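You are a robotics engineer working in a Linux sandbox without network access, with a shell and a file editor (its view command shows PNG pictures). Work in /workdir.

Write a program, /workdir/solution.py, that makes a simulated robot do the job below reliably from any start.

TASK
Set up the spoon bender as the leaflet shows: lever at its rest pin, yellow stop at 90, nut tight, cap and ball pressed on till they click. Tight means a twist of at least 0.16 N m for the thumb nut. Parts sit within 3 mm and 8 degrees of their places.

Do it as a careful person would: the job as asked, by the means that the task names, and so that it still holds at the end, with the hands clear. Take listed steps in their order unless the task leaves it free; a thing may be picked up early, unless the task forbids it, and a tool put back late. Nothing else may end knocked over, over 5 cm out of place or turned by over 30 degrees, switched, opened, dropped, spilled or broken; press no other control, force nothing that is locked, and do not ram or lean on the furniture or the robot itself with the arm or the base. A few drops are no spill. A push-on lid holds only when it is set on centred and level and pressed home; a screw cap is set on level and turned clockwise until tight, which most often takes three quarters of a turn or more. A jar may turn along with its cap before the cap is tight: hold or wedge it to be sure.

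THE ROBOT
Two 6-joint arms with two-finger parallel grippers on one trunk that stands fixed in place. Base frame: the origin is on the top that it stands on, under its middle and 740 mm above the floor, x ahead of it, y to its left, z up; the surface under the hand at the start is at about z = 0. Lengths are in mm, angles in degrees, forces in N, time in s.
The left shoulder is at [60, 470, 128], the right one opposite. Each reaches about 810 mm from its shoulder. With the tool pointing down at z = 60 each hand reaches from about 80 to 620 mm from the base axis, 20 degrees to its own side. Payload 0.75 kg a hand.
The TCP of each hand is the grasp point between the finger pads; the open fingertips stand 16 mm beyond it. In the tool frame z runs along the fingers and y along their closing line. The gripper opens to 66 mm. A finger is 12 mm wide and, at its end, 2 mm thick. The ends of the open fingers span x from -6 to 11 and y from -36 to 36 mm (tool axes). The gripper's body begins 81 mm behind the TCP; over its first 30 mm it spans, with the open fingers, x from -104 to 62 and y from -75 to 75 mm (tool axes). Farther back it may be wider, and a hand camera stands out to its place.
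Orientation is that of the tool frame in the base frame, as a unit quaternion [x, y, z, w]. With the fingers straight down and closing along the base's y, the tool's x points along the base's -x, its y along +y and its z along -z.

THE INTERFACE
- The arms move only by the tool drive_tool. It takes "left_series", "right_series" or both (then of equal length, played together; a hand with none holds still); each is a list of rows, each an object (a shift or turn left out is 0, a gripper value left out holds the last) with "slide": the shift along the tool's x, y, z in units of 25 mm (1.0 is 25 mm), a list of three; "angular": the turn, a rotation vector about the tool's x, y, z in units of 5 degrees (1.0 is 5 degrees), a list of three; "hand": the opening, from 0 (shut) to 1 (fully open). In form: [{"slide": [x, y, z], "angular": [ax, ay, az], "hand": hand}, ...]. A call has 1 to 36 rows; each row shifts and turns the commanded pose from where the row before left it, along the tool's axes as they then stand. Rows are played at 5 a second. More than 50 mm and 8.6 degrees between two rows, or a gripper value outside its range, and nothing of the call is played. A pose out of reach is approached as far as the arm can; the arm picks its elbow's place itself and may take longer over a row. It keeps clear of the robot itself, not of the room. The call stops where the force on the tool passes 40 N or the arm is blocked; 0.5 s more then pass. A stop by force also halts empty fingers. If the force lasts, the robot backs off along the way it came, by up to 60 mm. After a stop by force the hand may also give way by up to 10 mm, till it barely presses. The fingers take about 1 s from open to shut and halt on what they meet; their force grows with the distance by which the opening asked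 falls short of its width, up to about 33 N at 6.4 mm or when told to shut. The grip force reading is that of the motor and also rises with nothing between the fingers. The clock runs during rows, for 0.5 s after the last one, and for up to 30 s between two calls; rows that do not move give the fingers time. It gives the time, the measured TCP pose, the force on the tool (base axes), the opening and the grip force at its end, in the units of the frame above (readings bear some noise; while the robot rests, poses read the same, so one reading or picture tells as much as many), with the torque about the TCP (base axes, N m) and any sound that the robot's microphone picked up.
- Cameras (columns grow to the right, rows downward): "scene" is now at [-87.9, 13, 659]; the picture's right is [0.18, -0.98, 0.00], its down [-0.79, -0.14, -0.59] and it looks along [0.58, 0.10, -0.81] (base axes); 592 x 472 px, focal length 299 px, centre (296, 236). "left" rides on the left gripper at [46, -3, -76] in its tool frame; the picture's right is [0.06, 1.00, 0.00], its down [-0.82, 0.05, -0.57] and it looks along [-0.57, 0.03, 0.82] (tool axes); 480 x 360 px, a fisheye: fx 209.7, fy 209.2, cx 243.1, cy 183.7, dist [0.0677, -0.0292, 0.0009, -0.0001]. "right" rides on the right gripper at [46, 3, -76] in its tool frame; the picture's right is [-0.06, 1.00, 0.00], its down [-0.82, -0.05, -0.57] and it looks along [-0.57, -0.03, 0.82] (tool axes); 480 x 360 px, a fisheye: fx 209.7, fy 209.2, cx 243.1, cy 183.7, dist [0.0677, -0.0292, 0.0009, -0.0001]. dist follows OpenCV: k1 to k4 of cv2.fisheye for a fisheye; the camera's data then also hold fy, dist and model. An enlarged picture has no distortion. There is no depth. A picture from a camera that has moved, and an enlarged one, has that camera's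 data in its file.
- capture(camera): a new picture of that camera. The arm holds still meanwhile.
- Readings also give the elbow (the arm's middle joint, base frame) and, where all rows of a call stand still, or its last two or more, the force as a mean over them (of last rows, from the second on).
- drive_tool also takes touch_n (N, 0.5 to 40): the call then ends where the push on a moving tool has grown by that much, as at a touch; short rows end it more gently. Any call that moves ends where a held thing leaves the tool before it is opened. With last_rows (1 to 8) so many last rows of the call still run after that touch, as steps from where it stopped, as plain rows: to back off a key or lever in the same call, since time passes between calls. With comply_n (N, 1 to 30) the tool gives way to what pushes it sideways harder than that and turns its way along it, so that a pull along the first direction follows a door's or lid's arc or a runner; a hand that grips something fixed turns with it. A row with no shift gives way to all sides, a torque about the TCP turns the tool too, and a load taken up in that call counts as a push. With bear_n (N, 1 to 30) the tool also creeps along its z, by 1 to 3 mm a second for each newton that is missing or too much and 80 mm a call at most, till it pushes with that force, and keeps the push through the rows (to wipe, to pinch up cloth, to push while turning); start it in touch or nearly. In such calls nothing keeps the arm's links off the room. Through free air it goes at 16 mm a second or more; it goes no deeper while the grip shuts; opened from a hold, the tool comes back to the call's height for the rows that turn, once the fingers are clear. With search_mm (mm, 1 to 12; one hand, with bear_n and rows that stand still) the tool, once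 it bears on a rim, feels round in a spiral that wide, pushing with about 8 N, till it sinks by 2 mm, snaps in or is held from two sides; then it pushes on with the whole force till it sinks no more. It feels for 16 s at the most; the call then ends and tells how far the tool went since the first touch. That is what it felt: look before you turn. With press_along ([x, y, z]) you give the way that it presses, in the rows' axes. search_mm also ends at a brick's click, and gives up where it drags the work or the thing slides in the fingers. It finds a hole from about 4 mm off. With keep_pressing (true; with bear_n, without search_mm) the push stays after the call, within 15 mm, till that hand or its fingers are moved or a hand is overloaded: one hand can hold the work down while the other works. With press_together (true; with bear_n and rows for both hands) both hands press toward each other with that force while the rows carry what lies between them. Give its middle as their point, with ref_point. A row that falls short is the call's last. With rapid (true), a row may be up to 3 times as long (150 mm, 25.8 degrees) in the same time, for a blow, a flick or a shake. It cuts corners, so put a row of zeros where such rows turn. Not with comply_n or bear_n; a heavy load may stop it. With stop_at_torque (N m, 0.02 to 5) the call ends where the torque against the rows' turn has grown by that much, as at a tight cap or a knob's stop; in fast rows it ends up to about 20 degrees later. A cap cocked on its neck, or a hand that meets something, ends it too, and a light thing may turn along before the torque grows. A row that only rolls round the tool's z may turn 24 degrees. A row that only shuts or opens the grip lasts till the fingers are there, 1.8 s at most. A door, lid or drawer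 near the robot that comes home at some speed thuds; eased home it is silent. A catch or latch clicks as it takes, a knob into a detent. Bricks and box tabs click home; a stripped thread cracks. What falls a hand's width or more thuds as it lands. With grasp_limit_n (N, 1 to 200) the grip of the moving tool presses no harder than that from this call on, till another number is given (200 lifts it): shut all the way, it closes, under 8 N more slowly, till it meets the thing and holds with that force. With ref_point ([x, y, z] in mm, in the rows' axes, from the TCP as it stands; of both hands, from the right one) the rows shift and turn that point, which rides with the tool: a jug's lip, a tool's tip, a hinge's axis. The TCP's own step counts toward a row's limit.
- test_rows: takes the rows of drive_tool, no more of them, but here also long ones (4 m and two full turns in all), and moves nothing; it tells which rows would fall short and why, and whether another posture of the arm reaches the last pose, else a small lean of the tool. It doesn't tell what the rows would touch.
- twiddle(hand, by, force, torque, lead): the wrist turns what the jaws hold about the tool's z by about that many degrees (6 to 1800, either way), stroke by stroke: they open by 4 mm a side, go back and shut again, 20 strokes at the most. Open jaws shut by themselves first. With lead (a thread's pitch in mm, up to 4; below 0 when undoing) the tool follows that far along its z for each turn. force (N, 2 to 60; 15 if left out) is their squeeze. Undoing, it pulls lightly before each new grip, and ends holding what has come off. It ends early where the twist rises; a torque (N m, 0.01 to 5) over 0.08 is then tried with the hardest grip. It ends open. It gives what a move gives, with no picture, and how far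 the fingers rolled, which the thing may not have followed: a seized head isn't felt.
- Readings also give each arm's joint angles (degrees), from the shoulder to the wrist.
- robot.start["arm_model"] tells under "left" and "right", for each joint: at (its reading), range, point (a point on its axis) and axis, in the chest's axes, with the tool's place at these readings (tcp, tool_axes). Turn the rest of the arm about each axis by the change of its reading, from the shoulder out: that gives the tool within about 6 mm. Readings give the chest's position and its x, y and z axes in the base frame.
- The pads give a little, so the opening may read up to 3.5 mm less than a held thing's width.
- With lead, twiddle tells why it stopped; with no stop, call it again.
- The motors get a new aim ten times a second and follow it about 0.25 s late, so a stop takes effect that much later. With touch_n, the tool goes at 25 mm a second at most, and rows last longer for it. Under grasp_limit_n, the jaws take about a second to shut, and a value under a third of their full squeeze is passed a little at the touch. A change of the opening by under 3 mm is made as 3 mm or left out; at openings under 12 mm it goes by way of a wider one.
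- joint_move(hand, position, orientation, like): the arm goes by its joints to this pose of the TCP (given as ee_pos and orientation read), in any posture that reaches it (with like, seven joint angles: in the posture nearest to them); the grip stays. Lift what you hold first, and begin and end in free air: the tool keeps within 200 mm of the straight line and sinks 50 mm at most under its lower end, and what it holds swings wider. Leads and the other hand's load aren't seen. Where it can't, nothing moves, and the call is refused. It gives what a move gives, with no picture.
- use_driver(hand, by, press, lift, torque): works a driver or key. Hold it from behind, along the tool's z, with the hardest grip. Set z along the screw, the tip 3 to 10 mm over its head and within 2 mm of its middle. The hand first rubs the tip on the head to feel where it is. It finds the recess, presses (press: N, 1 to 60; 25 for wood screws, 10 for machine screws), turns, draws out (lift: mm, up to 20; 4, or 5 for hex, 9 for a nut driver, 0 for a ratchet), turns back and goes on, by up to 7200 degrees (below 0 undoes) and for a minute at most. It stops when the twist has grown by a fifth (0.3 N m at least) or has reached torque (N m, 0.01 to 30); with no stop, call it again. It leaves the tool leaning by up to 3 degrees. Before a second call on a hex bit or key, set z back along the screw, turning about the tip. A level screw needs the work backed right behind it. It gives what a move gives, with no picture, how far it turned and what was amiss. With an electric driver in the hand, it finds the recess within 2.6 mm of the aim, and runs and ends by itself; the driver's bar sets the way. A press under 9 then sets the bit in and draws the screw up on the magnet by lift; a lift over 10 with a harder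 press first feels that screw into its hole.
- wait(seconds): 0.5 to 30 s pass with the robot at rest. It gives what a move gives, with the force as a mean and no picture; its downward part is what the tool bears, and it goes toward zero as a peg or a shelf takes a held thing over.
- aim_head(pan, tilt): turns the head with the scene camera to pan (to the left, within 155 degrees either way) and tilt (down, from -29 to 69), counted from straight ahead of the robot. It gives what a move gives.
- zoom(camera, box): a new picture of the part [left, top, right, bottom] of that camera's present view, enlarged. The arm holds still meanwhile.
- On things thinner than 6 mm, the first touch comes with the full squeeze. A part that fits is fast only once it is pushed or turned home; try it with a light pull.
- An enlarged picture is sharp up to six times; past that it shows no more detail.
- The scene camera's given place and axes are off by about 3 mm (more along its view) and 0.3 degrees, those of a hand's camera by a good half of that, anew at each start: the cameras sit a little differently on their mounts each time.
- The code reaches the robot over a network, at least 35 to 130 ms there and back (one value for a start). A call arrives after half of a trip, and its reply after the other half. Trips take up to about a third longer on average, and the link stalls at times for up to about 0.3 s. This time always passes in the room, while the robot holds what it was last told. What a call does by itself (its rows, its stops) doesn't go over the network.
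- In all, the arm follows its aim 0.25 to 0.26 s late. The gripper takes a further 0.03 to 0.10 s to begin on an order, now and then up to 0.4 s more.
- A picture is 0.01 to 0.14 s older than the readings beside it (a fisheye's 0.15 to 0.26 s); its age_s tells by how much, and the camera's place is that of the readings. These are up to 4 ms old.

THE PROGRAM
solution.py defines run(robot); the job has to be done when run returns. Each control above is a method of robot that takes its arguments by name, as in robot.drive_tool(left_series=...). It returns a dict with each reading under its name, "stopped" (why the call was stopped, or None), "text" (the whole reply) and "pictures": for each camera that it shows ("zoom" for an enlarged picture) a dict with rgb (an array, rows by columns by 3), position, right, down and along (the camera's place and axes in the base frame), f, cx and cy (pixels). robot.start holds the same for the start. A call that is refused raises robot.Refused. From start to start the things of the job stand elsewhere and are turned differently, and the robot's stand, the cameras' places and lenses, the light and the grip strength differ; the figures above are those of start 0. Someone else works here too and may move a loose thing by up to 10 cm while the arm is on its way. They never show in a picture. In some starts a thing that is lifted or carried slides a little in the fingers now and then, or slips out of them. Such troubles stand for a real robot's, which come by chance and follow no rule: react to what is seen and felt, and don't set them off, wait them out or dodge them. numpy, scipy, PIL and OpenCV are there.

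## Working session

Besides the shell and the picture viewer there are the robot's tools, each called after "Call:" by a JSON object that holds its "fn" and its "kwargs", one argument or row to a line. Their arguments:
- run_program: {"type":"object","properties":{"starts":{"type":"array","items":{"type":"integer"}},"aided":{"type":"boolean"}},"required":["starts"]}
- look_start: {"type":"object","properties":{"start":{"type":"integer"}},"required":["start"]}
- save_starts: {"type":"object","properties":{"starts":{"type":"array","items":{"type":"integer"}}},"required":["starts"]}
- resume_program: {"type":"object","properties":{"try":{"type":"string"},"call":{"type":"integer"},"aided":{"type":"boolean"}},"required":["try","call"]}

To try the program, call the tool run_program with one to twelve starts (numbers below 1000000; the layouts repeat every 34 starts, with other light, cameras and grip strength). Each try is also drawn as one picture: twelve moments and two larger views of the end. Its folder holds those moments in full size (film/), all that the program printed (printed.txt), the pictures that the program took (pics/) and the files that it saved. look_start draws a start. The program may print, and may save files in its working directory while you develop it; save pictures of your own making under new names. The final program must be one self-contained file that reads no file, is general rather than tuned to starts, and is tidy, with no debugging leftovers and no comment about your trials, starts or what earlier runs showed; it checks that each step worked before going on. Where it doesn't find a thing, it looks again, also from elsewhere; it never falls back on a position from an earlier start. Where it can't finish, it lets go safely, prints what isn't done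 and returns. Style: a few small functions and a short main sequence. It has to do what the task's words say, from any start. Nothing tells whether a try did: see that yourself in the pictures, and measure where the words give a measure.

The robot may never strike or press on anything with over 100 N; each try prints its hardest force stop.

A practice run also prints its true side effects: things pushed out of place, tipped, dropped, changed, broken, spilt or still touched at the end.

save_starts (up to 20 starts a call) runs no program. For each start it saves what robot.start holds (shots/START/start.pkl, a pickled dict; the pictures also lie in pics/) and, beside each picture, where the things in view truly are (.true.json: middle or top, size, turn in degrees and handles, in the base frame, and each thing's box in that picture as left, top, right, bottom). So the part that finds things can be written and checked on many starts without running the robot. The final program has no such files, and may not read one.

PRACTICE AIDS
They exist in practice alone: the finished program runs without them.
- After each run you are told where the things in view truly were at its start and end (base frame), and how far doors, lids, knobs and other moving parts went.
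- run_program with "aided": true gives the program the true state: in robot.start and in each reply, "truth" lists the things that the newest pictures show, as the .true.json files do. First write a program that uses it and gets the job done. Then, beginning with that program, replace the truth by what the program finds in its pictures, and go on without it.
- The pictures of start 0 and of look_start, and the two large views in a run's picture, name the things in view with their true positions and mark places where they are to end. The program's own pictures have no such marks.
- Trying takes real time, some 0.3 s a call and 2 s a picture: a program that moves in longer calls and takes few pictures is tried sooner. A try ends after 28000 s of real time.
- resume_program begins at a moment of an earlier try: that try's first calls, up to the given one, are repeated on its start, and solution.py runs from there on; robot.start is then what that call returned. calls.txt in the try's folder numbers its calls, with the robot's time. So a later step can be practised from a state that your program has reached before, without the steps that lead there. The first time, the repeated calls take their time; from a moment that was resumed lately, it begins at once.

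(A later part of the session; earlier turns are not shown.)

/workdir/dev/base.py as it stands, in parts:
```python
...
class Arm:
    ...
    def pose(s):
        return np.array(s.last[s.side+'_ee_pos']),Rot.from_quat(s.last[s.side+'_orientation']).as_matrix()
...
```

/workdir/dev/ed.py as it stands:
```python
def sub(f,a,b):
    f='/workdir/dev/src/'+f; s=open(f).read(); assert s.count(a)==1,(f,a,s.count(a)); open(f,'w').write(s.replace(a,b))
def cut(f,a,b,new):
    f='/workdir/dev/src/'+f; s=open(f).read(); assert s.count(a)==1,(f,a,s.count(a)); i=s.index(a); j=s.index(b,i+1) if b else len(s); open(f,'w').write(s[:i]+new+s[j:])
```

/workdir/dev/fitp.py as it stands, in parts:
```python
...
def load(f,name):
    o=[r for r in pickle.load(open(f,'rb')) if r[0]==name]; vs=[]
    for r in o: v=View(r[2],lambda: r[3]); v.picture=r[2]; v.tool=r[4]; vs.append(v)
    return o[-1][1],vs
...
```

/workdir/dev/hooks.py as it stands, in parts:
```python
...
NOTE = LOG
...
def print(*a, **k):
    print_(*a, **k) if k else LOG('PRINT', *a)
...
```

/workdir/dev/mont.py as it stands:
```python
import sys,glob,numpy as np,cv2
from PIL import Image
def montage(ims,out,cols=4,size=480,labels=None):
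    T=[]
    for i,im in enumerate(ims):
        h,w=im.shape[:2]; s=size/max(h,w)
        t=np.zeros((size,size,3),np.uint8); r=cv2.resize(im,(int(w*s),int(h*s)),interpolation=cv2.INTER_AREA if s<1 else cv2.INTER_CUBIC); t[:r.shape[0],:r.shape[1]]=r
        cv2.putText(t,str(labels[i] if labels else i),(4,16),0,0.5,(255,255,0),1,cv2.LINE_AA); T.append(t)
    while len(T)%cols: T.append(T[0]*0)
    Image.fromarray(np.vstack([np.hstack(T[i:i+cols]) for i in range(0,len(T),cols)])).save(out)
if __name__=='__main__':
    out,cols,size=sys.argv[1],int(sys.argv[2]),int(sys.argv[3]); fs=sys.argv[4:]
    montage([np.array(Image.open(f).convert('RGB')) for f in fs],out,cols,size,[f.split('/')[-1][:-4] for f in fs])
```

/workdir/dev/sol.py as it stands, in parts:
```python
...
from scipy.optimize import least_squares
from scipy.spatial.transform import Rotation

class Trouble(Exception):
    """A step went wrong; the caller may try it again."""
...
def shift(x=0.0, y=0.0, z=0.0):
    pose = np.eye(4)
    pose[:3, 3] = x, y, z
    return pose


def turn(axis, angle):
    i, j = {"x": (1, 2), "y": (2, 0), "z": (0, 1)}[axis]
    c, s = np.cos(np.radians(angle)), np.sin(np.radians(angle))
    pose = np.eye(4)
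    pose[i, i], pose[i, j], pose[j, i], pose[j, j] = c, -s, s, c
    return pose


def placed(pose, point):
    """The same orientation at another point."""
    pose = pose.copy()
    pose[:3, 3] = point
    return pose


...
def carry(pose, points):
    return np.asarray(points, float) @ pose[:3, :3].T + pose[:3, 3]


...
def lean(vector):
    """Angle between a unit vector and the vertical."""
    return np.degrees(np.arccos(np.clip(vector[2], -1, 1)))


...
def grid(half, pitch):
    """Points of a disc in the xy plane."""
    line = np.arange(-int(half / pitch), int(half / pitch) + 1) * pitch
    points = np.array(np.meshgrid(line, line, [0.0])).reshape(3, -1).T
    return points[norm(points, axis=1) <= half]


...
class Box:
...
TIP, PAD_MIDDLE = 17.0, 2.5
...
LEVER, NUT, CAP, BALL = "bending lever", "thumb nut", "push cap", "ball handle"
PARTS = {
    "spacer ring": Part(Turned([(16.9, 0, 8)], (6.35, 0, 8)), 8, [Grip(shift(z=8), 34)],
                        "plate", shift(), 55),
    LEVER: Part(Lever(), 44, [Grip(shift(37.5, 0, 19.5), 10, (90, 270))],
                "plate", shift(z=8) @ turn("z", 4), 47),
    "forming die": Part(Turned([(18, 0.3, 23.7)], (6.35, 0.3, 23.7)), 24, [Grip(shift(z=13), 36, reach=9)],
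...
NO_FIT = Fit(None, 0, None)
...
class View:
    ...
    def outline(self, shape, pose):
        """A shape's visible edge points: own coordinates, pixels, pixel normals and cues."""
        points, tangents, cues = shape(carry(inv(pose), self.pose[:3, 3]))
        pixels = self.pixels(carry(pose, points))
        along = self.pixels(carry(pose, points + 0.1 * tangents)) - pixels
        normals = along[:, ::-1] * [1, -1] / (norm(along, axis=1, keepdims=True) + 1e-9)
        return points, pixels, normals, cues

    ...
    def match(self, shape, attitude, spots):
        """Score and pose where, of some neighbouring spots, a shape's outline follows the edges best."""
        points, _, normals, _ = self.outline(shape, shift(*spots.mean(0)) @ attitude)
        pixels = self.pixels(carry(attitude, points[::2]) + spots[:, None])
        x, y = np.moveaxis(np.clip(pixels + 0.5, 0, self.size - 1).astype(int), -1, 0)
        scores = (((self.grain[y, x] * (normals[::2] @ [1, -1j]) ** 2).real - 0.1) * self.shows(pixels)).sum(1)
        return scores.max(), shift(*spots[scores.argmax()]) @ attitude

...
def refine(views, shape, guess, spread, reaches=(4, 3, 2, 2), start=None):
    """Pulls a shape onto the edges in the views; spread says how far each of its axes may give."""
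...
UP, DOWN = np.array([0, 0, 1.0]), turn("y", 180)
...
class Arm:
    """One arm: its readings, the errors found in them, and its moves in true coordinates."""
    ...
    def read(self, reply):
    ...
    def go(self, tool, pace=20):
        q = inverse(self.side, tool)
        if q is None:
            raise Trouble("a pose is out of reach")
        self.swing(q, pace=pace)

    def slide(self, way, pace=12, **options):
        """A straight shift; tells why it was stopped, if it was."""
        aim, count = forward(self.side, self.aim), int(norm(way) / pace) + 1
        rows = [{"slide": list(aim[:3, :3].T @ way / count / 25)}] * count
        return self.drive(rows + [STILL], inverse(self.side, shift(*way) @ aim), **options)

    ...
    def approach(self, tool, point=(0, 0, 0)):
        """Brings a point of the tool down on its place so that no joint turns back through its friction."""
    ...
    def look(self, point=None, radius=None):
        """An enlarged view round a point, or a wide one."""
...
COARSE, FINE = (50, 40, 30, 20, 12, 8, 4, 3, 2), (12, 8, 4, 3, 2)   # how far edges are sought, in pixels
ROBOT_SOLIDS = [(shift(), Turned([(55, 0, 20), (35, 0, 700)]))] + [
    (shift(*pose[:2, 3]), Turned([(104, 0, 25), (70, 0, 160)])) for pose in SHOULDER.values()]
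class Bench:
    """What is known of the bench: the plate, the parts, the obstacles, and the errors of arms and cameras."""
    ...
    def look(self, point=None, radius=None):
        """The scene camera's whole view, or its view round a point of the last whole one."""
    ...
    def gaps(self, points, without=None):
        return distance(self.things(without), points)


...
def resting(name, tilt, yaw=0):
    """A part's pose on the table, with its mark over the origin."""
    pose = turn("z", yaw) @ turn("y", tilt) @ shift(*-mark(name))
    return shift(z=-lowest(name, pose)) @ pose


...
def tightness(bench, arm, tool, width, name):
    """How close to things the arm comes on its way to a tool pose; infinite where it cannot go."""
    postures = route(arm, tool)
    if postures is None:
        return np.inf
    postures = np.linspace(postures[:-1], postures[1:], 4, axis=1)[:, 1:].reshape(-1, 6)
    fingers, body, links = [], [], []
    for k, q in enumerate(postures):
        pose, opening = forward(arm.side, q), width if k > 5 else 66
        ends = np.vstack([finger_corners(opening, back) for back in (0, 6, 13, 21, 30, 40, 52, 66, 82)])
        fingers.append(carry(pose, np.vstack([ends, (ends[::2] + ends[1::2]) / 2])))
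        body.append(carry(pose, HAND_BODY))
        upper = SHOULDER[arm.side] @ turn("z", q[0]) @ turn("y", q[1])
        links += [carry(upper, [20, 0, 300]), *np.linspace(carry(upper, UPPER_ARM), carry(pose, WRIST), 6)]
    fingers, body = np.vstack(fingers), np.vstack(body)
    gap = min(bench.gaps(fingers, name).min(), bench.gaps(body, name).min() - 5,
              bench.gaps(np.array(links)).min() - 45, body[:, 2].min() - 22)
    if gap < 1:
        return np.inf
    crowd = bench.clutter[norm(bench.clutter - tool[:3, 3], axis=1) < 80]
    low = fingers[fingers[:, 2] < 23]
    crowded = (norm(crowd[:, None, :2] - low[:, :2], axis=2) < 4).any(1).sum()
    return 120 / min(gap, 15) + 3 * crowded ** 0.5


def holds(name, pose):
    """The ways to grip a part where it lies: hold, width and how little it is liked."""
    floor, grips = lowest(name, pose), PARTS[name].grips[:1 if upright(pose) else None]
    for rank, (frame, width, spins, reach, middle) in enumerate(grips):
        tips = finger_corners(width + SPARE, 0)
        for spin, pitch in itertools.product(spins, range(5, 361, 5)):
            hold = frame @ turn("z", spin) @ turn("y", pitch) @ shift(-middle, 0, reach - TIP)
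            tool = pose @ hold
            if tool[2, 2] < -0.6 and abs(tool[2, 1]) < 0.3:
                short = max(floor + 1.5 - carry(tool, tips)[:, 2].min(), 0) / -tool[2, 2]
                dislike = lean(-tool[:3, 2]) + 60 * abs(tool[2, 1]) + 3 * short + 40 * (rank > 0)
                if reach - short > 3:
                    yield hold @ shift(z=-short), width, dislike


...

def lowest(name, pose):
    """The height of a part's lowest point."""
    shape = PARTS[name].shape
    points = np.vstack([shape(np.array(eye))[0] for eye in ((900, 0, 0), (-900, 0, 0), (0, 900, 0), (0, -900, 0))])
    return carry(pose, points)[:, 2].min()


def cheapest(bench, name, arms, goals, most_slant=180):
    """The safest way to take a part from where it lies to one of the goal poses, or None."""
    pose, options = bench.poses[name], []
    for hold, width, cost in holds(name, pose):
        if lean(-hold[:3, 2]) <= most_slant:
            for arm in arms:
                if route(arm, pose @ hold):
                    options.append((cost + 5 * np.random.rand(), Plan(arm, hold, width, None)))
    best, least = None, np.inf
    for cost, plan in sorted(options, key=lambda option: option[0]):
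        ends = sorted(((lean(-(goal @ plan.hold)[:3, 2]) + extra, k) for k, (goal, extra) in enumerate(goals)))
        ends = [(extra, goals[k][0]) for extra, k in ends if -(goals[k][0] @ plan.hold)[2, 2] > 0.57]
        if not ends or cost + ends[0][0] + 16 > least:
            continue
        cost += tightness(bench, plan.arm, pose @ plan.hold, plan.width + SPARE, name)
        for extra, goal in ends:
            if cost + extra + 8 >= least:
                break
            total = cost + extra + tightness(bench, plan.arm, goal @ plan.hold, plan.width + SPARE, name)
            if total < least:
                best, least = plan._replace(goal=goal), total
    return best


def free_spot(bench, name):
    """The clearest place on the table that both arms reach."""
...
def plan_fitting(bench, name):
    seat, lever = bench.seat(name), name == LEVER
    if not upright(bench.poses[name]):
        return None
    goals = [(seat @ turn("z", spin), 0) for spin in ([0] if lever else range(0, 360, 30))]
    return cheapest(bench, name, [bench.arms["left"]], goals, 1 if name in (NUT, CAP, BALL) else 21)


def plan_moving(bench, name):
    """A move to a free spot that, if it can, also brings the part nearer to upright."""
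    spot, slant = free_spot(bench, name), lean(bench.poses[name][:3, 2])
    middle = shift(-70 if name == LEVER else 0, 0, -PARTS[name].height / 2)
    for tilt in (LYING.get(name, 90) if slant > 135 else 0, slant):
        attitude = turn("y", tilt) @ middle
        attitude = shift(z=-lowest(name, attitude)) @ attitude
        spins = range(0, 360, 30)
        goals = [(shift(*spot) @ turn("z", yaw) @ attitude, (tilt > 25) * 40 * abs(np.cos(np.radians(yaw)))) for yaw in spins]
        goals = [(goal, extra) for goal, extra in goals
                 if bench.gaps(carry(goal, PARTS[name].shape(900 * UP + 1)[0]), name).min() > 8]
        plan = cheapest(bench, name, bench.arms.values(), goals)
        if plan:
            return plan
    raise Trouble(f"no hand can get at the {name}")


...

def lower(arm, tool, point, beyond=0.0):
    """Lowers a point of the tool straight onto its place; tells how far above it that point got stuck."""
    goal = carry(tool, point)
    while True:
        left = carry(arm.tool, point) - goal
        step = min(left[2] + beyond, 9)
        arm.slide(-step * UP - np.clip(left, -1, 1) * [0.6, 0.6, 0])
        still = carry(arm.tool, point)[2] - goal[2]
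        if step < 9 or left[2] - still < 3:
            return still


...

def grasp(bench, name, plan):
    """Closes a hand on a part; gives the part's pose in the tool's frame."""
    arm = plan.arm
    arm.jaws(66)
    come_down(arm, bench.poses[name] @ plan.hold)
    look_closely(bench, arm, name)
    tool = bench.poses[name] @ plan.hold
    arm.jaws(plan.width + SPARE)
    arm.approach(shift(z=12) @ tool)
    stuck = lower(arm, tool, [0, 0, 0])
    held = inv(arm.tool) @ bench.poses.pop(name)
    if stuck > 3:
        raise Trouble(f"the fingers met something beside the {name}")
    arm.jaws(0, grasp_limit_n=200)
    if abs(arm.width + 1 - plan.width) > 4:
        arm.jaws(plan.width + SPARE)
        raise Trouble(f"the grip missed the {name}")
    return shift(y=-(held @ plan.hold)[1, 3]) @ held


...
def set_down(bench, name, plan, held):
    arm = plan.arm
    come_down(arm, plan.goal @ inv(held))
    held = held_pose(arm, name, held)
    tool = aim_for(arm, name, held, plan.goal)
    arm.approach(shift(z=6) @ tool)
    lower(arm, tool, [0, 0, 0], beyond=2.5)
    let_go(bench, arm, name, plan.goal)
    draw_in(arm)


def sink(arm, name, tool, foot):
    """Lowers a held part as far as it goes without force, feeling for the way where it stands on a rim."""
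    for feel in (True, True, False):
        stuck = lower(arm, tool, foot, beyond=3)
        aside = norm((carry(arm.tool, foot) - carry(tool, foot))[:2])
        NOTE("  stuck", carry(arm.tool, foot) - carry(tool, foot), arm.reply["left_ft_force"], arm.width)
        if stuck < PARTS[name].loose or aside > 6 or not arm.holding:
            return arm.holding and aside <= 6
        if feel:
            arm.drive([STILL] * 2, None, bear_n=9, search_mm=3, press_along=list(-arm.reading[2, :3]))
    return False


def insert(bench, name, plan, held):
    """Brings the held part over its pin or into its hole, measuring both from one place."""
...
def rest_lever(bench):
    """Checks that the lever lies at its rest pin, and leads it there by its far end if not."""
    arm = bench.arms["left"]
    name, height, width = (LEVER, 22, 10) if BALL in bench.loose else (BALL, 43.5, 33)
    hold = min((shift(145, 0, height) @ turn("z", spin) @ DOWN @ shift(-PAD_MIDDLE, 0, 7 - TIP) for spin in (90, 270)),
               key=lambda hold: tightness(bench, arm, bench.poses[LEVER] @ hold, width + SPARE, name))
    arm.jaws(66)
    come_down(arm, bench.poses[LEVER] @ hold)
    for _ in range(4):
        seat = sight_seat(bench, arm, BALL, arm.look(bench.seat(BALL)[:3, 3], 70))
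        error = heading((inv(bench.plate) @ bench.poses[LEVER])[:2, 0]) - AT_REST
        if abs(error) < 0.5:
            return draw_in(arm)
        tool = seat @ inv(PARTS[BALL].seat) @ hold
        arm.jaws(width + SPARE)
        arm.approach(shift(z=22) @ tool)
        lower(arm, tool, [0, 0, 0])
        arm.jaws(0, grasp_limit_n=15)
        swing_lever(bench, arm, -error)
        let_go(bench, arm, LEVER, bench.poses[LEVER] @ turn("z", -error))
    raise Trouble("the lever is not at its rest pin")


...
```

```bash
cd /workdir; python3 dev/sum.py 022
```

```text
##### 022_start1
spacer ring 0 @29: <l 0/0> !!the grip missed the spacer ring
spacer ring 1 @105: c(v16 0.21) z38.6 <l 0/0> h2 h1 S-0.3 z-1.8
bending lever 0 @212: <l 0/0> h3 h1 S-0.2 z0.4 L4.78 L0.13 L-0.55
forming die 0 @335: <l 0/0> h2 h2 S-0.1 z0.2
thumb nut 0 @388: <l 0/0> h2 h0 S9.0|270|||||| #314 stopped (left hand): the torque grew by the amount asked; |87 T(-141.3,0.08,0.39) z-0.1 L-0.58
roller 0 @566: <l 0/0> h2 L-0.68 h0 S34.4~3 #361 the left tool went since the first touch: [3.8, 2.2, -34.4], stopped (left hand): it s S0.0~6 L6.31 z0.4
push cap 0 @621: <l 0/0> h2 L6.42 h1 S0.3 L6.44 z1.3 #413 heard: snap P [ 1.81 -0.95 -1.17] [-0.6, 0.7, 16.6] L6.45 z0.1
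ball handle 0 @685: <r 40/40> h1 #435 stopped (right hand): the held thing left the tool;  !!a move was cut short: stopped in row 4 (right hand): the held thing left the tool; t
ball handle 1 @711: L6.48 c(v74 0.21) z0.1 survey {'handle': (104, -70, 11, 81), 'angle': (341, -97, -1, 0), 'stop': (586, -71, -1, 0)} 15830 <l 50/31> h1 h1 <l 0/0> h2 L6.60(0.38) h1 S0.5~5 L7.94 z2.0 #529 heard: snap P [ 0.19 -0.27 -0.81] [-2.6, 1.7, 19.9] L8.01 z0.7 L8.14(0.44) L-0.19(0.44)
angle stop 0 @885: <l 20/20> h2 h4 S1.7 z2.7
tall stop 0 @936: <r 30/30> !!the tall stop is not where it should be in the hand
tall stop 1 @963: c(v103 0.20) z6.2~4 survey {'stop': (184, -8, 12, 90)} 15712 <r 90/0> h2 h0 #654 stopped (right hand): the held thing left the tool;  !!a move was cut short: stopped in row 2 (right hand): the held thing left the tool; t
tall stop 2 @1001: survey {'stop': (675, 323, 12, 90)} 15916 !!no hand can get at the tall stop
tall stop 3 @1001: c(v112 0.13) z8.1~2 survey {'stop': (257, 24, 12, 89)} 15867 !!no hand can get at the tall stop
tall stop 4 @1059: survey {'stop': (257, 24, 12, 89)} 15912 <r 90/0> h2 h0 <l 90/0> h1 h0 <r 90/0> h3 h1 <r 90/0> h2 h3 <l 90/0> h1 h0 !!the tall stop cannot be brought into a good grip
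tall stop 5 @1375: c(v143 0.17) z14.0~2 survey {'stop': (257, 24, 12, 89)} 15935 !!no hand can get at the tall stop
tall stop 6 @1384: survey {'stop': (257, 24, 12, 89)} 15944 !!no hand can get at the tall stop
tall stop 7 @1384: c(v149 0.16) z10.3~3 survey {'stop': (257, 24, 12, 89)} 15947 !!no hand can get at the tall stop
tall stop 8 @1412: survey {'stop': (257, 24, 12, 89)} 15938 !!no hand can get at the tall stop
tall stop 9 @1466: c(v165 0.20) z11.7 survey {'stop': (257, 24, 12, 89)} 15932 !!no hand can get at the tall stop !!Not done: tall stop
JUDGE spac 0.0 bend 55.4 form 0.0 thum 0.5 roll 28.5 push 28.5 ball 111.7 angl 49.7 tall 170.6
##### 022_start2
spacer ring 0 @30: <l 0/0> h2 h0 S-0.8 z0.1
bending lever 0 @120: <l 0/0> h2 h0 S-1.9 z0.6 L2.44 L-0.72
forming die 0 @200: <l 0/0> h2 h1 S0.1 z0.5
thumb nut 0 @250: <l 0/0> h2 h2 S8.0||||||| #246 stopped (left hand): the torque grew by the amount asked; |42 T(-134.0,0.06,0.39) z-0.1 L-0.75
roller 0 @426: <l 0/0> h1 L-0.89 h0 S-0.1 L-0.86 z0.8
push cap 0 @472: <l 0/0> h1 L-0.73 h1 S0.6 L-0.82 z1.6 #350 heard: snap P [ 0.5  0.39 -1.17] [-3.0, 3.9, 22.2] L-0.76 z-0.3
ball handle 0 @535: <l 80/1> h3 h1 <r 50/31> h1 h0 <l 0/0> h3 L-0.62(0.38) h1 S20.0 #445 the left tool went since the first touch: [-1.4, 3.7, -16.5], stopped (left hand): it  S3.4 L-0.81 z-0.3 P [ 2.05 -1.71 1.69] [-2.8, 5.1, 30.9] #467 stopped (left hand): the force on the tool passed its limit at 49 N (the readings are  P [ 2.83 -1.38 2.23] [-0.5, 1.6, 1.2] #468 stopped (left hand): the force on the tool passed its limit at 44 N (the readings are  P [ 4.33 -2.59 2.73] [-1.6, 2.5, 1.8] L-0.50 z2.5 !!the ball handle is not fast on its seat
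ball handle 1 @718: L-0.50(0.43) z0.9 L-0.39(0.43) z0.3 #512 heard: snap P [ 0.62 -1.62 0.63] [-2.1, 1.2, 22.8] L-0.17(0.40) z0.2 L-0.14(0.44)
angle stop 0 @780: <r 0/0> h2 h0 <l 0/0> h1 h1 S1.0 z2.7
tall stop 0 @869: <l 20/20> !!the grip missed the tall stop #603 left hand out of reach, approached as far as the arm can: row 9 (row 9: the arm is str
tall stop 1 @898: c(v100 0.24) z11.9 survey {'stop': (402, -95, 12, 90)} 12049 <r 95/5> c(v104 0.56) !!the fingers met something beside the tall stop
tall stop 2 @907: survey {'stop': (418, -94, -1, 0)} 12039 <r 0/0> c(v107 0.17) !!the tall stop is not where it was seen
tall stop 3 @907: c(v108 0.21) z16.4~2 survey {'stop': (418, -94, -1, 0)} 12051 <r 0/0> c(v112 0.32) !!the tall stop is not where it was seen
tall stop 4 @967: survey {'stop': (403, -90, 12, 90)} 12089 <r 90/0> c(v125 0.31) !!the tall stop is not where it was seen
tall stop 5 @1029: c(v126 0.20) z9.8 survey {'stop': (403, -90, 12, 90)} 12100 <r 95/5> c(v130 0.53) h4 h3 <l 90/0> h2 h1 <l 90/0> #780 stopped (left hand): the held thing left the tool;  !!the tall stop is not in the hand
tall stop 6 @1217: survey {'stop': (651, -120, 12, 90)} 12203 !!no hand can get at the tall stop
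tall stop 7 @1217: c(v139 0.21) z8.1~2 survey {'stop': (651, -120, 12, 90)} 12181 !!no hand can get at the tall stop
tall stop 8 @1241: survey {'stop': (651, -120, 12, 90)} 12155 !!no hand can get at the tall stop
tall stop 9 @1293: c(v155 0.20) z11.6 survey {'stop': (651, -120, 12, 90)} 12183 !!no hand can get at the tall stop !!Not done: tall stop
JUDGE spac 0.0 bend 73.9 form 0.0 thum 0.5 roll 38.4 push 38.4 ball 150.2 angl 67.0 tall 176.1
```

```bash
cd /workdir; sed -n '/== ball handle 0/,/== ball handle 1/p;/== tall stop 0/,/== tall stop 2/p' runs/022_start1/log.txt | cut -c1-170; echo; sed -n '/== tall stop 0/,/== tall stop 1/p;/== tall stop 5/,/== tall stop 6/p' runs/022_start2/log.txt | cut -c1-170;  python3 dev/mont.py view/m.png 4 400 runs/022_start1/v07[23]*.jpg runs/022_start1/v10[12]*.jpg runs/022_start1/v1{06,07,08,09}*.jpg runs/022_start2/v099*.jpg runs/022_start2/v13[0-6]*.jpg
```

```text
== ball handle 0 t 685.2
 take right w 33 slant 40 tilt 40 to [180. -20.   0.] 0
  close v72 sup 0.83
  moved [ 1.6   0.48 -3.93] [-1.85 -0.01  0.51]
  held v73 sup 0.92 [-19.85  -0.59  33.48] [-1.1   0.83 -0.56 -0.86 -1.15  0.  ] w 31.2
   # 435 {'stopped in row 4 (right hand)': 'the held thing left the tool; the commanded pose is now the measured o'}
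PRINT a move was cut short: stopped in row 4 (right hand): the held thing left the tool; the commanded pose is now the measured one
state 437 ball handle
== ball handle 1 t 711.0
== tall stop 0 t 936.4
 take right w 24 slant 30 tilt 30 to [180.  -20.   -0.6] 0
  close v101 sup 0.74
  moved [-6.49  2.2  -0.09] [0. 0. 0.]
  held? v102 sup 0.30 23.8
PRINT the tall stop is not where it should be in the hand
state 622 tall stop
== tall stop 1 t 963.0
  close v103 sup 0.20
  seat [-0.33 -4.01  6.24  0.    0.   -0.  ]
survey {'stop': (184, -8, 12, 90)} 15712
 take right w 24 slant 90 tilt 0 to [180.     9.    11.93] 90
  close v107 sup 0.68
  moved [ 0.27  1.62 -2.62] [-0.4  -0.08  0.02]
  held v108 sup 0.65 [-33.36  -1.02   6.43] [-0.94  1.31  1.16  0.43 -1.05 -0.  ] w 23.2
  held v109 sup 0.74 [-33.2   -1.2    6.58] [ 0.15  0.18  0.16 -0.02  0.01 -0.  ] w 23.2
   # 654 {'stopped in row 2 (right hand)': 'the held thing left the tool; the commanded pose is now the measured o'}
PRINT a move was cut short: stopped in row 2 (right hand): the held thing left the tool; the commanded pose is now the measured one
state 656 tall stop
== tall stop 2 t 1001.8

== tall stop 0 t 869.8
 take left w 24 slant 20 tilt 20 to [239.09 171.18  14.  ] 0
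  close v99 sup 0.80
  moved [-3.06 -2.34  1.08] [-0.05  0.1  -0.  ]
PRINT the grip missed the tall stop
   # 603 {'left hand out of reach, approached as far as the arm can': 'row 9 (row 9: the arm is stretched; short by 14.0 mm and 0.0 degrees)'}
state 604 tall stop
== tall stop 1 t 898.0
== tall stop 5 t 1029.6
  close v126 sup 0.20
  seat [ 1.28  0.12  9.85  0.01 -0.01 -0.  ]
survey {'stop': (403, -90, 12, 90)} 12100
 take right w 24 slant 95 tilt 5 to [165.   -21.    12.24] 90
  close v130 sup 0.53
  moved [ 1.34  4.9  -0.95] [ 1.58 -0.23  0.01]
  held v131 sup 0.79 [-35.44  -0.63   7.31] [ 3.01  0.87 -2.25  0.47 -2.77 -0.  ] w 22.9
  held v132 sup 0.77 [-35.17  -0.3   10.06] [ 2.74 -0.3   0.39  0.07 -1.75 -0.  ] w 23.1
 take left w 24 slant 90 tilt 0 to [165.   -21.    12.24] 90
  close v133 sup 0.72
  moved [-3.96 -1.66  0.83] [ 0.52 -0.06  0.01]
  held v134 sup 0.68 [40.03  0.12  5.48] [-1.46 -0.15  1.37 -0.28 -0.25  0.  ] w 22.6
  held v135 sup 0.65 [40.35  0.01  4.97] [-0.52 -0.11 -0.32  0.04 -0.3   0.  ] w 22.4
 take left w 24 slant 90 tilt 0 to [165.   -21.    12.24] 90
  close v136 sup 0.74
  moved [4.13 1.26 0.1 ] [-0.07 -0.33  0.  ]
   # 780 {'stopped in row 6 (left hand)': 'the held thing left the tool; the commanded pose is now the measured o'}
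  held? v136 sup 0.29 0.0
PRINT the tall stop is not in the hand
state 782 tall stop
== tall stop 6 t 1217.4Traceback (most recent call last):
  File "/workdir/dev/mont.py", line 13, in <module>
    montage([np.array(Image.open(f).convert('RGB')) for f in fs],out,cols,size,[f.split('/')[-1][:-4] for f in fs])
                      ~~~~~~~~~~^^^
    fp = builtins.open(filename, "rb")
FileNotFoundError: [Errno 2] No such file or directory: 'runs/022_start1/v106*.jpg'
```

View /workdir/view/m.png

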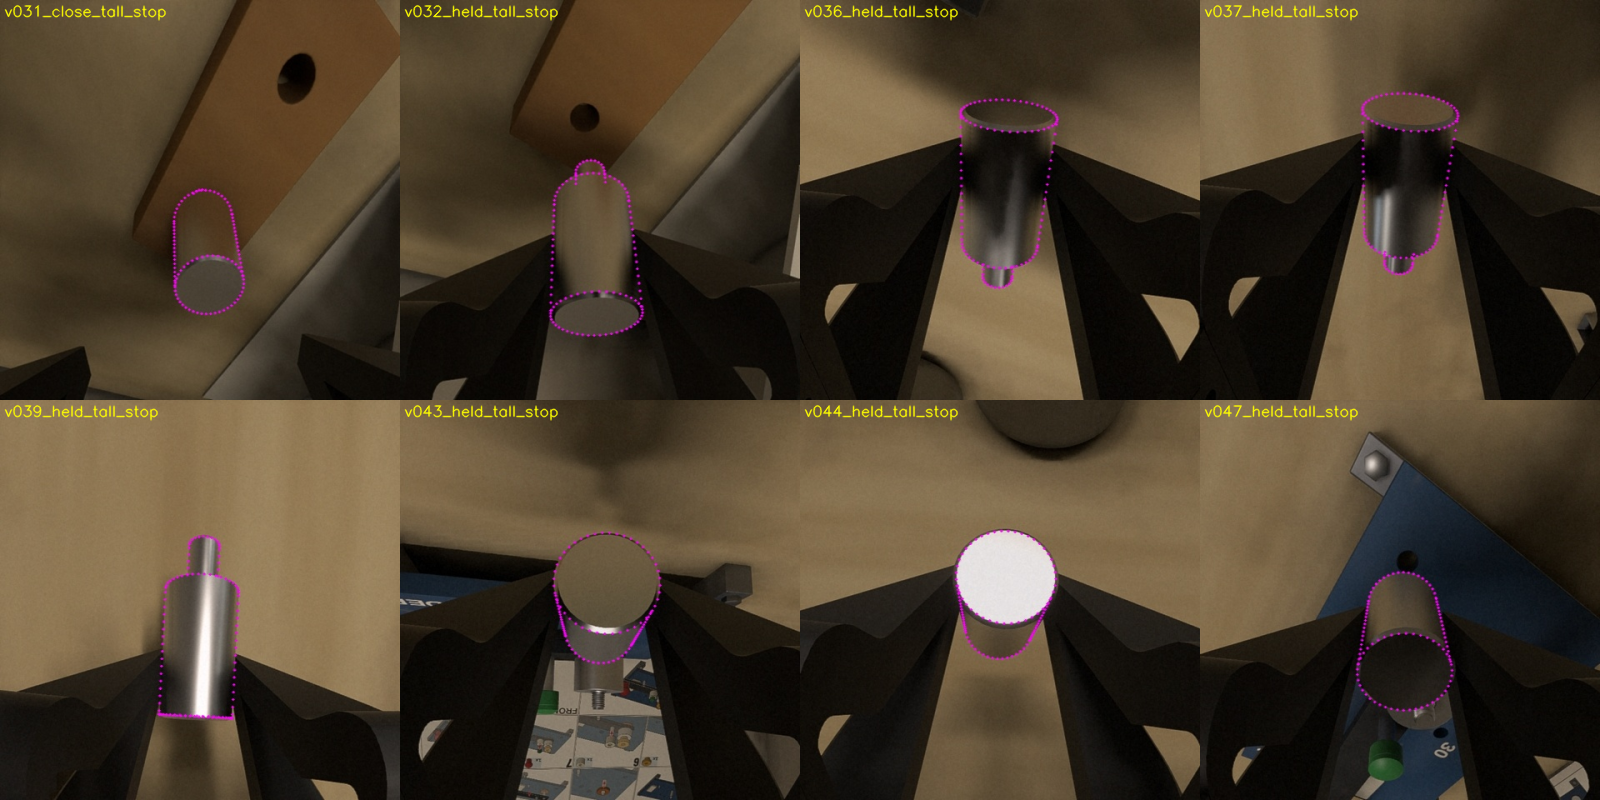

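```bash
cd /workdir; shopt -s nullglob; python3 dev/mont.py view/m.png 4 360 runs/022_start1/v10[12]*.jpg runs/022_start1/v10[789]*.jpg runs/022_start2/v099*.jpg runs/022_start2/v104*.jpg runs/022_start2/v125*.jpg runs/022_start2/v13[0346]*.jpg; ls runs/022_start2/v136*
```

```text
runs/022_start2/v136.pkl
runs/022_start2/v136_close_tall_stop.jpg
runs/022_start2/v136_lost_tall_stop.jpg
```

View /workdir/view/m.png

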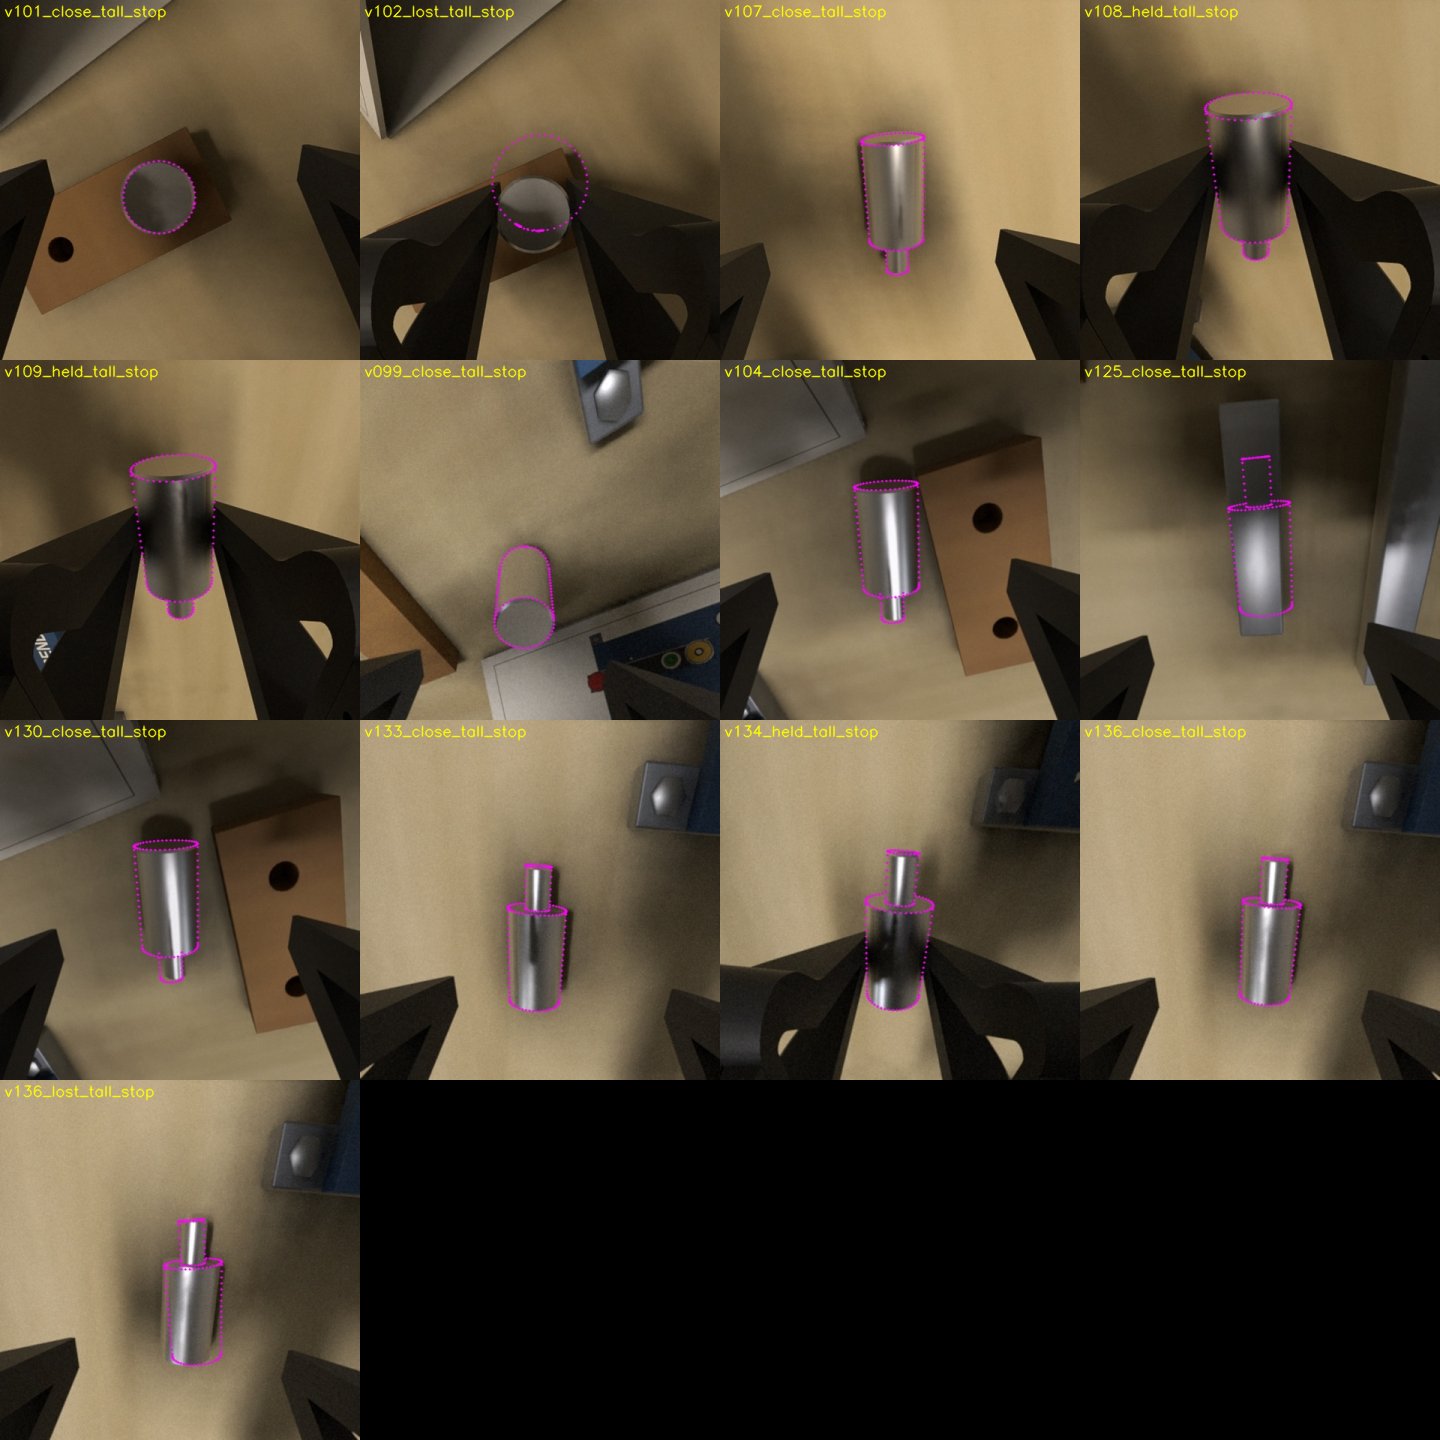

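```bash
cd /workdir; sed -n '1,/== bending/p' runs/022_start1/log.txt | cut -c1-200 | grep -v survey;  grep -m1 cal runs/022_start2/log.txt; sed -n '/== ball handle 0/,/== ball handle 1/p' runs/022_start2/log.txt | cut -c1-150 | tail -n +10 | head -16; shopt -s nullglob; python3 dev/mont.py view/m.png 3 400 runs/022_start1/v01[5]*.jpg runs/022_start2/v07[0-4]*held*.jpg; ls runs/022_start2/v07*jpg
```

```text
cal [ 0.3  -0.21  0.15 -0.54 -0.64 -3.24 -0.34  1.39 -0.54 -0.01  0.1  -0.03] [-0.72 -0.6   0.98  2.54 -1.6  -0.62 -3.29  1.15 -3.5   0.17 -0.07 -0.13] [ 0.74 -1.41 -2.27  0.02 -0.16 -0.44 -1.28 -0.63
state 29 spacer ring
== spacer ring 0 t 29.7
 take left w 34 slant 0 tilt 0 to [326.44 180.53  30.  ] 0
  close v15 sup 0.81
  moved [0.94 0.38 0.11] [-0.    0.02 -0.  ]
PRINT the grip missed the spacer ring
state 52 spacer ring
== spacer ring 1 t 105.9
  close v16 sup 0.21
  seat [-0.21  0.8  38.61  0.   -0.    0.  ]
 take left w 34 slant 0 tilt 0 to [326.44 180.53  30.  ] 0
  close v20 sup 0.72
  moved [ 1.11 -0.67 -2.18] [-0.03 -0.02  0.  ]
  held v21 sup 0.83 [ 2.46 -0.26 17.55] [-0.26 -0.16  1.79 -0.32 -0.19  0.  ] w 32.9
  held v24 sup 0.80 [ 1.91 -0.68 18.26] [-0.42 -0.54 -0.71  1.76  0.04 -0.  ] w 32.9
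  entry [-0.09 -0.4  58.19] [ 0.33 -0.23 -0.33]
  stuck [ 0.1  -0.12 -0.28] [-1.4, -0.8, 9.2] 32.9
  close v25 sup 0.63
  seat [-0.09 -0.49 -1.79  0.01 -0.   -0.  ]
state 103 bending lever
== bending lever 0 t 212.5
cal [-2.12  0.21 -0.36  3.91 -1.45 -4.21 -0.39  0.06  0.24  0.06  0.03 -0.05] [-0.03  1.11 -1.29 -0.21  1.55 -0.3  -1.51 -1.8  -2.11  0.36  0.04 -0.11] [-0.83 -3.07  2.88  0.07 -0.08  0.13 -3.18  4.24 -0.09] [275.06 129.15] -90.04250792230299
  held v69 sup 0.81 [27.64  0.05 29.08] [ 0.4   0.41 -0.03  0.72 -0.86 -0.  ] w 30.9
  held v70 sup 0.94 [27.77 -0.17 28.85] [-0.25 -0.22  0.05  0.17  0.93 -0.  ] w 30.9
 take left w 33 slant 0 tilt 0 to [273.1  -15.76  48.21] 0
  close v71 sup 0.75
  moved [ 0.83 -4.92 -3.33] [-0.  0.  0.]
  held v72 sup 0.94 [ 3.12  0.61 38.83] [ 0.4  -0.35  2.77  0.19 -0.95  0.  ] w 29.9
  lever -0.62 v74 sup 0.38
  held v75 sup 0.76 [ 4.17 -0.07 38.16] [ 1.08  0.67  0.64 -0.07  1.22  0.  ] w 29.9
  entry [ 0.53 -0.57 24.05] [-0.6  -1.62 -0.74]
  stuck [ 0.53 -1.37 19.96] [-1.6, -1.5, 17.2] 29.9
   # 445 {'the left tool went since the first touch': '[-1.4, 3.7, -16.5]', 'stopped in row 2 (left hand)': 'it sank and bears again, or is held from 
  stuck [-0.26  1.12  3.4 ] [1.6, -2.3, 9.4] 29.6
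  lever -0.81 v77 sup 0.58
  close v76 sup 0.88
  seat [ 0.21  0.14 -0.32 -0.   -0.01 -0.  ]
  press [ 1.03 -0.14  2.08] [0.8, -3.8, 8.7]
runs/022_start2/v070_held_ball_handle.jpg
runs/022_start2/v071_close_ball_handle.jpg
runs/022_start2/v072_held_ball_handle.jpg
runs/022_start2/v073_lever.jpg
runs/022_start2/v074_lever.jpg
runs/022_start2/v075_held_ball_handle.jpg
runs/022_start2/v076_close_ball_handle.jpg
runs/022_start2/v076_lever.jpg
runs/022_start2/v077_lever.jpg
runs/022_start2/v078_close_ball_handle.jpg
runs/022_start2/v078_lever.jpg
runs/022_start2/v079_lever.jpg
```

View /workdir/view/m.png

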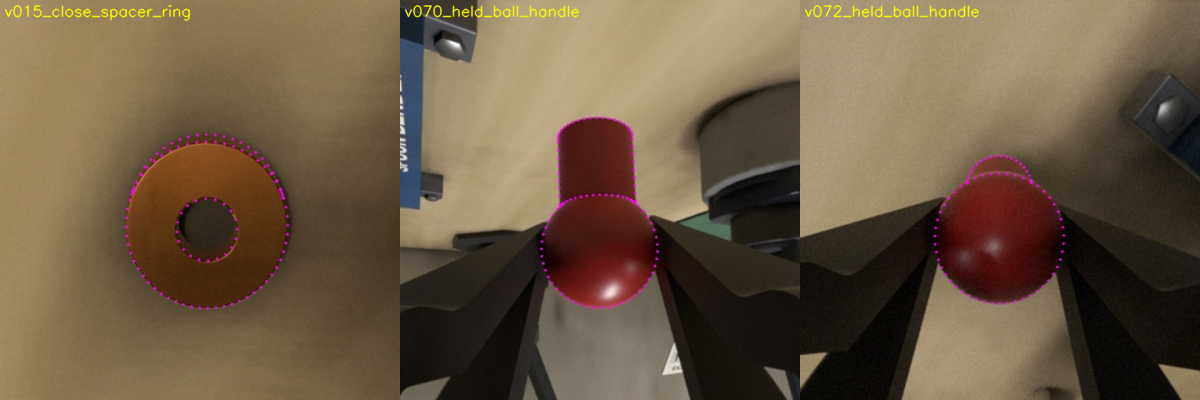

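```bash
cd /workdir; grep survey runs/022_start1/log.txt | head -2 | cut -c1-330; python3 - <<'E'
import sys; sys.path.insert(0,'dev')
from ed import *
cut('h_hands.py','def lower(','def grasp(','''def lower(arm, tool, point, beyond=0.0, push=7.0):
    """Lowers a point of the tool onto its place, or until the command leads by `push`; tells what is left to go."""
    goal = carry(tool, point)
    left = carry(arm.tool, point) - goal
    while left[2] + beyond > 0.7 and push > 0:
        step = np.clip(left[2] + beyond, 1.2, 9)
        if arm.slide(-step * UP - np.clip(left, -1, 1) * [0.6, 0.6, 0]):
            push = 0
        before, left = left[2], carry(arm.tool, point) - goal
        push -= step - (before - left[2])
    return left[2]


def held_pose(arm, name, guess):
    """The pose of the gripped part in the tool's frame, where it may have slid or pivoted."""
    if not arm.holding:
        raise Trouble(f"the {name} is not in the hand")
    tool, pad, lever = arm.tool, shift(PAD_MIDDLE, 0, TIP - 7), name == LEVER
    shape, half = PARTS[name].shape, PARTS[name].height / 2
    view = arm.look(carry(tool @ guess, [37, 0, 10] if lever else half * UP), 70 if lever else half + 25)
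    slides = grid(4, 1)[:, [0, 2, 1]] @ tool[:3, :3].T
    spins = [shift(37.5) @ turn("z", spin) @ shift(-37.5) for spin in (range(-16, 17, 2) if lever else [0])]
    turned = [tool @ pad @ turn("y", pitch) @ inv(pad) @ guess @ spin
              for spin in spins for pitch in ((-5, 0, 5) if lever else range(-15, 16, 3))]
    best = NO_FIT
    for slip in (0, 7, 14, 21):
        expected = shift(z=-slip) @ tool @ guess
        starts = sorted((view.match(shape, placed(pose, -slip * UP * 0), pose[:3, 3] + slides - slip * UP) for pose in turned),
                        key=lambda start: -start[0])
        for start in [expected] + [pose for _, pose in starts[:3]]:
            fit = refine([view], shape, expected, [3, 3, 3, 4, 4, 8 if lever else 0.01], FINE, start)
            best = max(best, fit, key=lambda fit: fit.support)
        if best.support > 0.6:
            break
    if best.support < 0.45:
        raise Trouble(f"the {name} is not where it should be in the hand")
    return inv(tool) @ best.pose


'''.replace("-slip * UP * 0","0"))
sub('h_hands.py','''    arm.approach(shift(z=12) @ tool)
''','''    arm.approach(shift(z=heights(name, bench.poses[name]).max() + TIP + 3 - tool[2, 3]) @ tool)
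''')
sub('h_hands.py','lower(arm, tool, [0, 0, 0], beyond=2.5)','lower(arm, tool, [0, 0, 0], beyond=5, push=2.5)')
sub('h_hands.py','stuck = lower(arm, tool, foot, beyond=3)','stuck = lower(arm, tool, foot, beyond=4)')
cut('g_plan.py','def lowest(','def cheapest(','''def heights(name, pose):
    """The heights of points all over a part's outline."""
    eyes = np.array([(900, 0, 0), (-900, 0, 0), (0, 900, 0), (0, -900, 0), (1, 0, 900)])
    return carry(pose, np.vstack([PARTS[name].shape(eye)[0] for eye in eyes]))[:, 2]


''')
sub('g_plan.py','floor, grips = lowest(name, pose),','floor, grips = heights(name, pose).min(),')
sub('g_plan.py','shift(z=-lowest(name, attitude))','shift(z=-heights(name, attitude).min())')
sub('f_find.py','shift(z=-lowest(name, pose))','shift(z=-heights(name, pose).min())')
cut('g_plan.py','    gap = min(bench.gaps(fingers','def holds(','''    gap = min(bench.gaps(fingers, name).min(), bench.gaps(body, name).min() - 5,
              bench.gaps(np.array(links)).min() - 45, body[:, 2].min() - 6)
    if gap < 1 or crowding(bench, body, 14) > 3:
        return np.inf
    return 120 / min(gap, 15) + 3 * crowding(bench, fingers, 4) ** 0.5


def crowding(bench, points, radius):
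    """How many points of the clutter on the table have one of these points low over them."""
    low = points[points[:, 2] < 25, :2]
    return (cKDTree(low).query(bench.clutter[:, :2], distance_upper_bound=radius)[0] < radius).sum() if len(low) else 0


''')
sub('a_geometry.py','from scipy.spatial.transform','from scipy.spatial import cKDTree\nfrom scipy.spatial.transform')
sub('g_plan.py','[2, 2] > 0.57]','[2, 2] > 0.48]')
sub('i_job.py','''        arm.approach(shift(z=22) @ tool)''','''        arm.approach(shift(z=26) @ tool)''')
E
cat > dev/plantest.py <<'E'
import sys,time,pickle,glob
src=open('/workdir/dev/sol.py').read(); NOTE=lambda *a:None
exec(src)
def LOAD(f):
    own, arms = pickle.load(open(f, 'rb')); b = Bench.__new__(Bench); vars(b).update(own); b.arms = {}
    b.solids = list(ROBOT_SOLIDS) + [(p, Box(lo, hi)) for p, lo, hi in own['solids']]
    for s, d in arms.items():
        a = b.arms[s] = Arm.__new__(Arm); vars(a).update(d)
    return b
if __name__=='__main__':
  b=LOAD(sys.argv[1]); name=sys.argv[2]; tilt=float(sys.argv[3])
  b.poses.pop(name,None); print('spot',free_spot(b,name))
  for xy in eval(sys.argv[4]):
    out=[]
    for yaw in range(0,360,60):
        b.poses[name]=shift(*xy)@resting(name,tilt,yaw); t=time.time(); s=''
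        try:
            for k in range(5):
                p=plan_fitting(b,name)
                if p: s+='F'; break
                p=plan_moving(b,name); s+='%s%d>%d,'%(p.arm.side[0],lean(-p.hold[:3,2])+.5,lean(p.goal[:3,2])+.5); b.poses[name]=p.goal
        except Trouble: s+='X'
        out.append(s+'(%ds)'%(time.time()-t))
    print(xy,*out)
E
dev/build.sh dev/none.py; export OMP_NUM_THREADS=1 OPENBLAS_NUM_THREADS=1; (python3 dev/plantest.py runs/022_start2/state_604.pkl "tall stop" 90 "[(165,-50),(130,150),(420,300)]" > /tmp/a.txt & python3 dev/plantest.py runs/022_start1/state_622.pkl "tall stop" 90 "[(180,-20),(420,-60),(200,350)]"; wait; cat /tmp/a.txt)
```

```text
survey {'handle': (195, 100, 11, 80), 'cap': (148, -59, 0, 0), 'angle': (341, -97, -1, 0), 'nut': (245, 494, 0, 0), 'ring': (183, 178, 0, 0), 'lever': (275, -4, 0, 0), 'roller': (239, 410, 0, 0), 'die': (390, 393, 0, 0), 'stop': (586, -71, -1, 0)} 15582
survey {'handle': (195, 100, 11, 80), 'cap': (148, -59, 0, 0), 'angle': (341, -97, -1, 0), 'nut': (245, 494, 0, 0), 'ring': (199, 267, 0, 0), 'lever': (275, -4, 0, 0), 'roller': (239, 410, 0, 0), 'die': (390, 393, 0, 0), 'stop': (586, -71, -1, 0)} 15473
spot [180. -20.   0.]
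(180, -20) r45>0,F(3s) l50>0,F(3s) l55>0,F(2s) l90>90,r60>0,F(3s) r60>0,F(2s) r55>0,F(2s)
(420, -60) r60>0,F(2s) l40>0,F(2s) l50>0,F(3s) r60>0,F(2s) r60>0,F(2s) r45>0,F(2s)
(200, 350) l55>0,F(2s) l45>0,F(2s) l90>90,l55>0,F(3s) l55>0,F(2s) l55>0,F(2s) l60>0,F(2s)
spot [165. -50.   0.]
(165, -50) r90>90,r60>0,F(3s) l90>90,r55>0,F(3s) l40>0,F(2s) r90>90,r60>0,F(3s) r60>0,F(2s) r45>0,F(2s)
(130, 150) l90>90,r60>0,F(2s) l40>0,F(2s) l50>0,F(2s) l40>0,F(2s) l90>90,r60>0,F(3s) r45>0,F(2s)
(420, 300) l90>90,r60>0,F(2s) l50>0,F(2s) l45>0,F(2s) l45>0,F(2s) l40>0,F(2s) l90>90,r60>0,F(2s)
```

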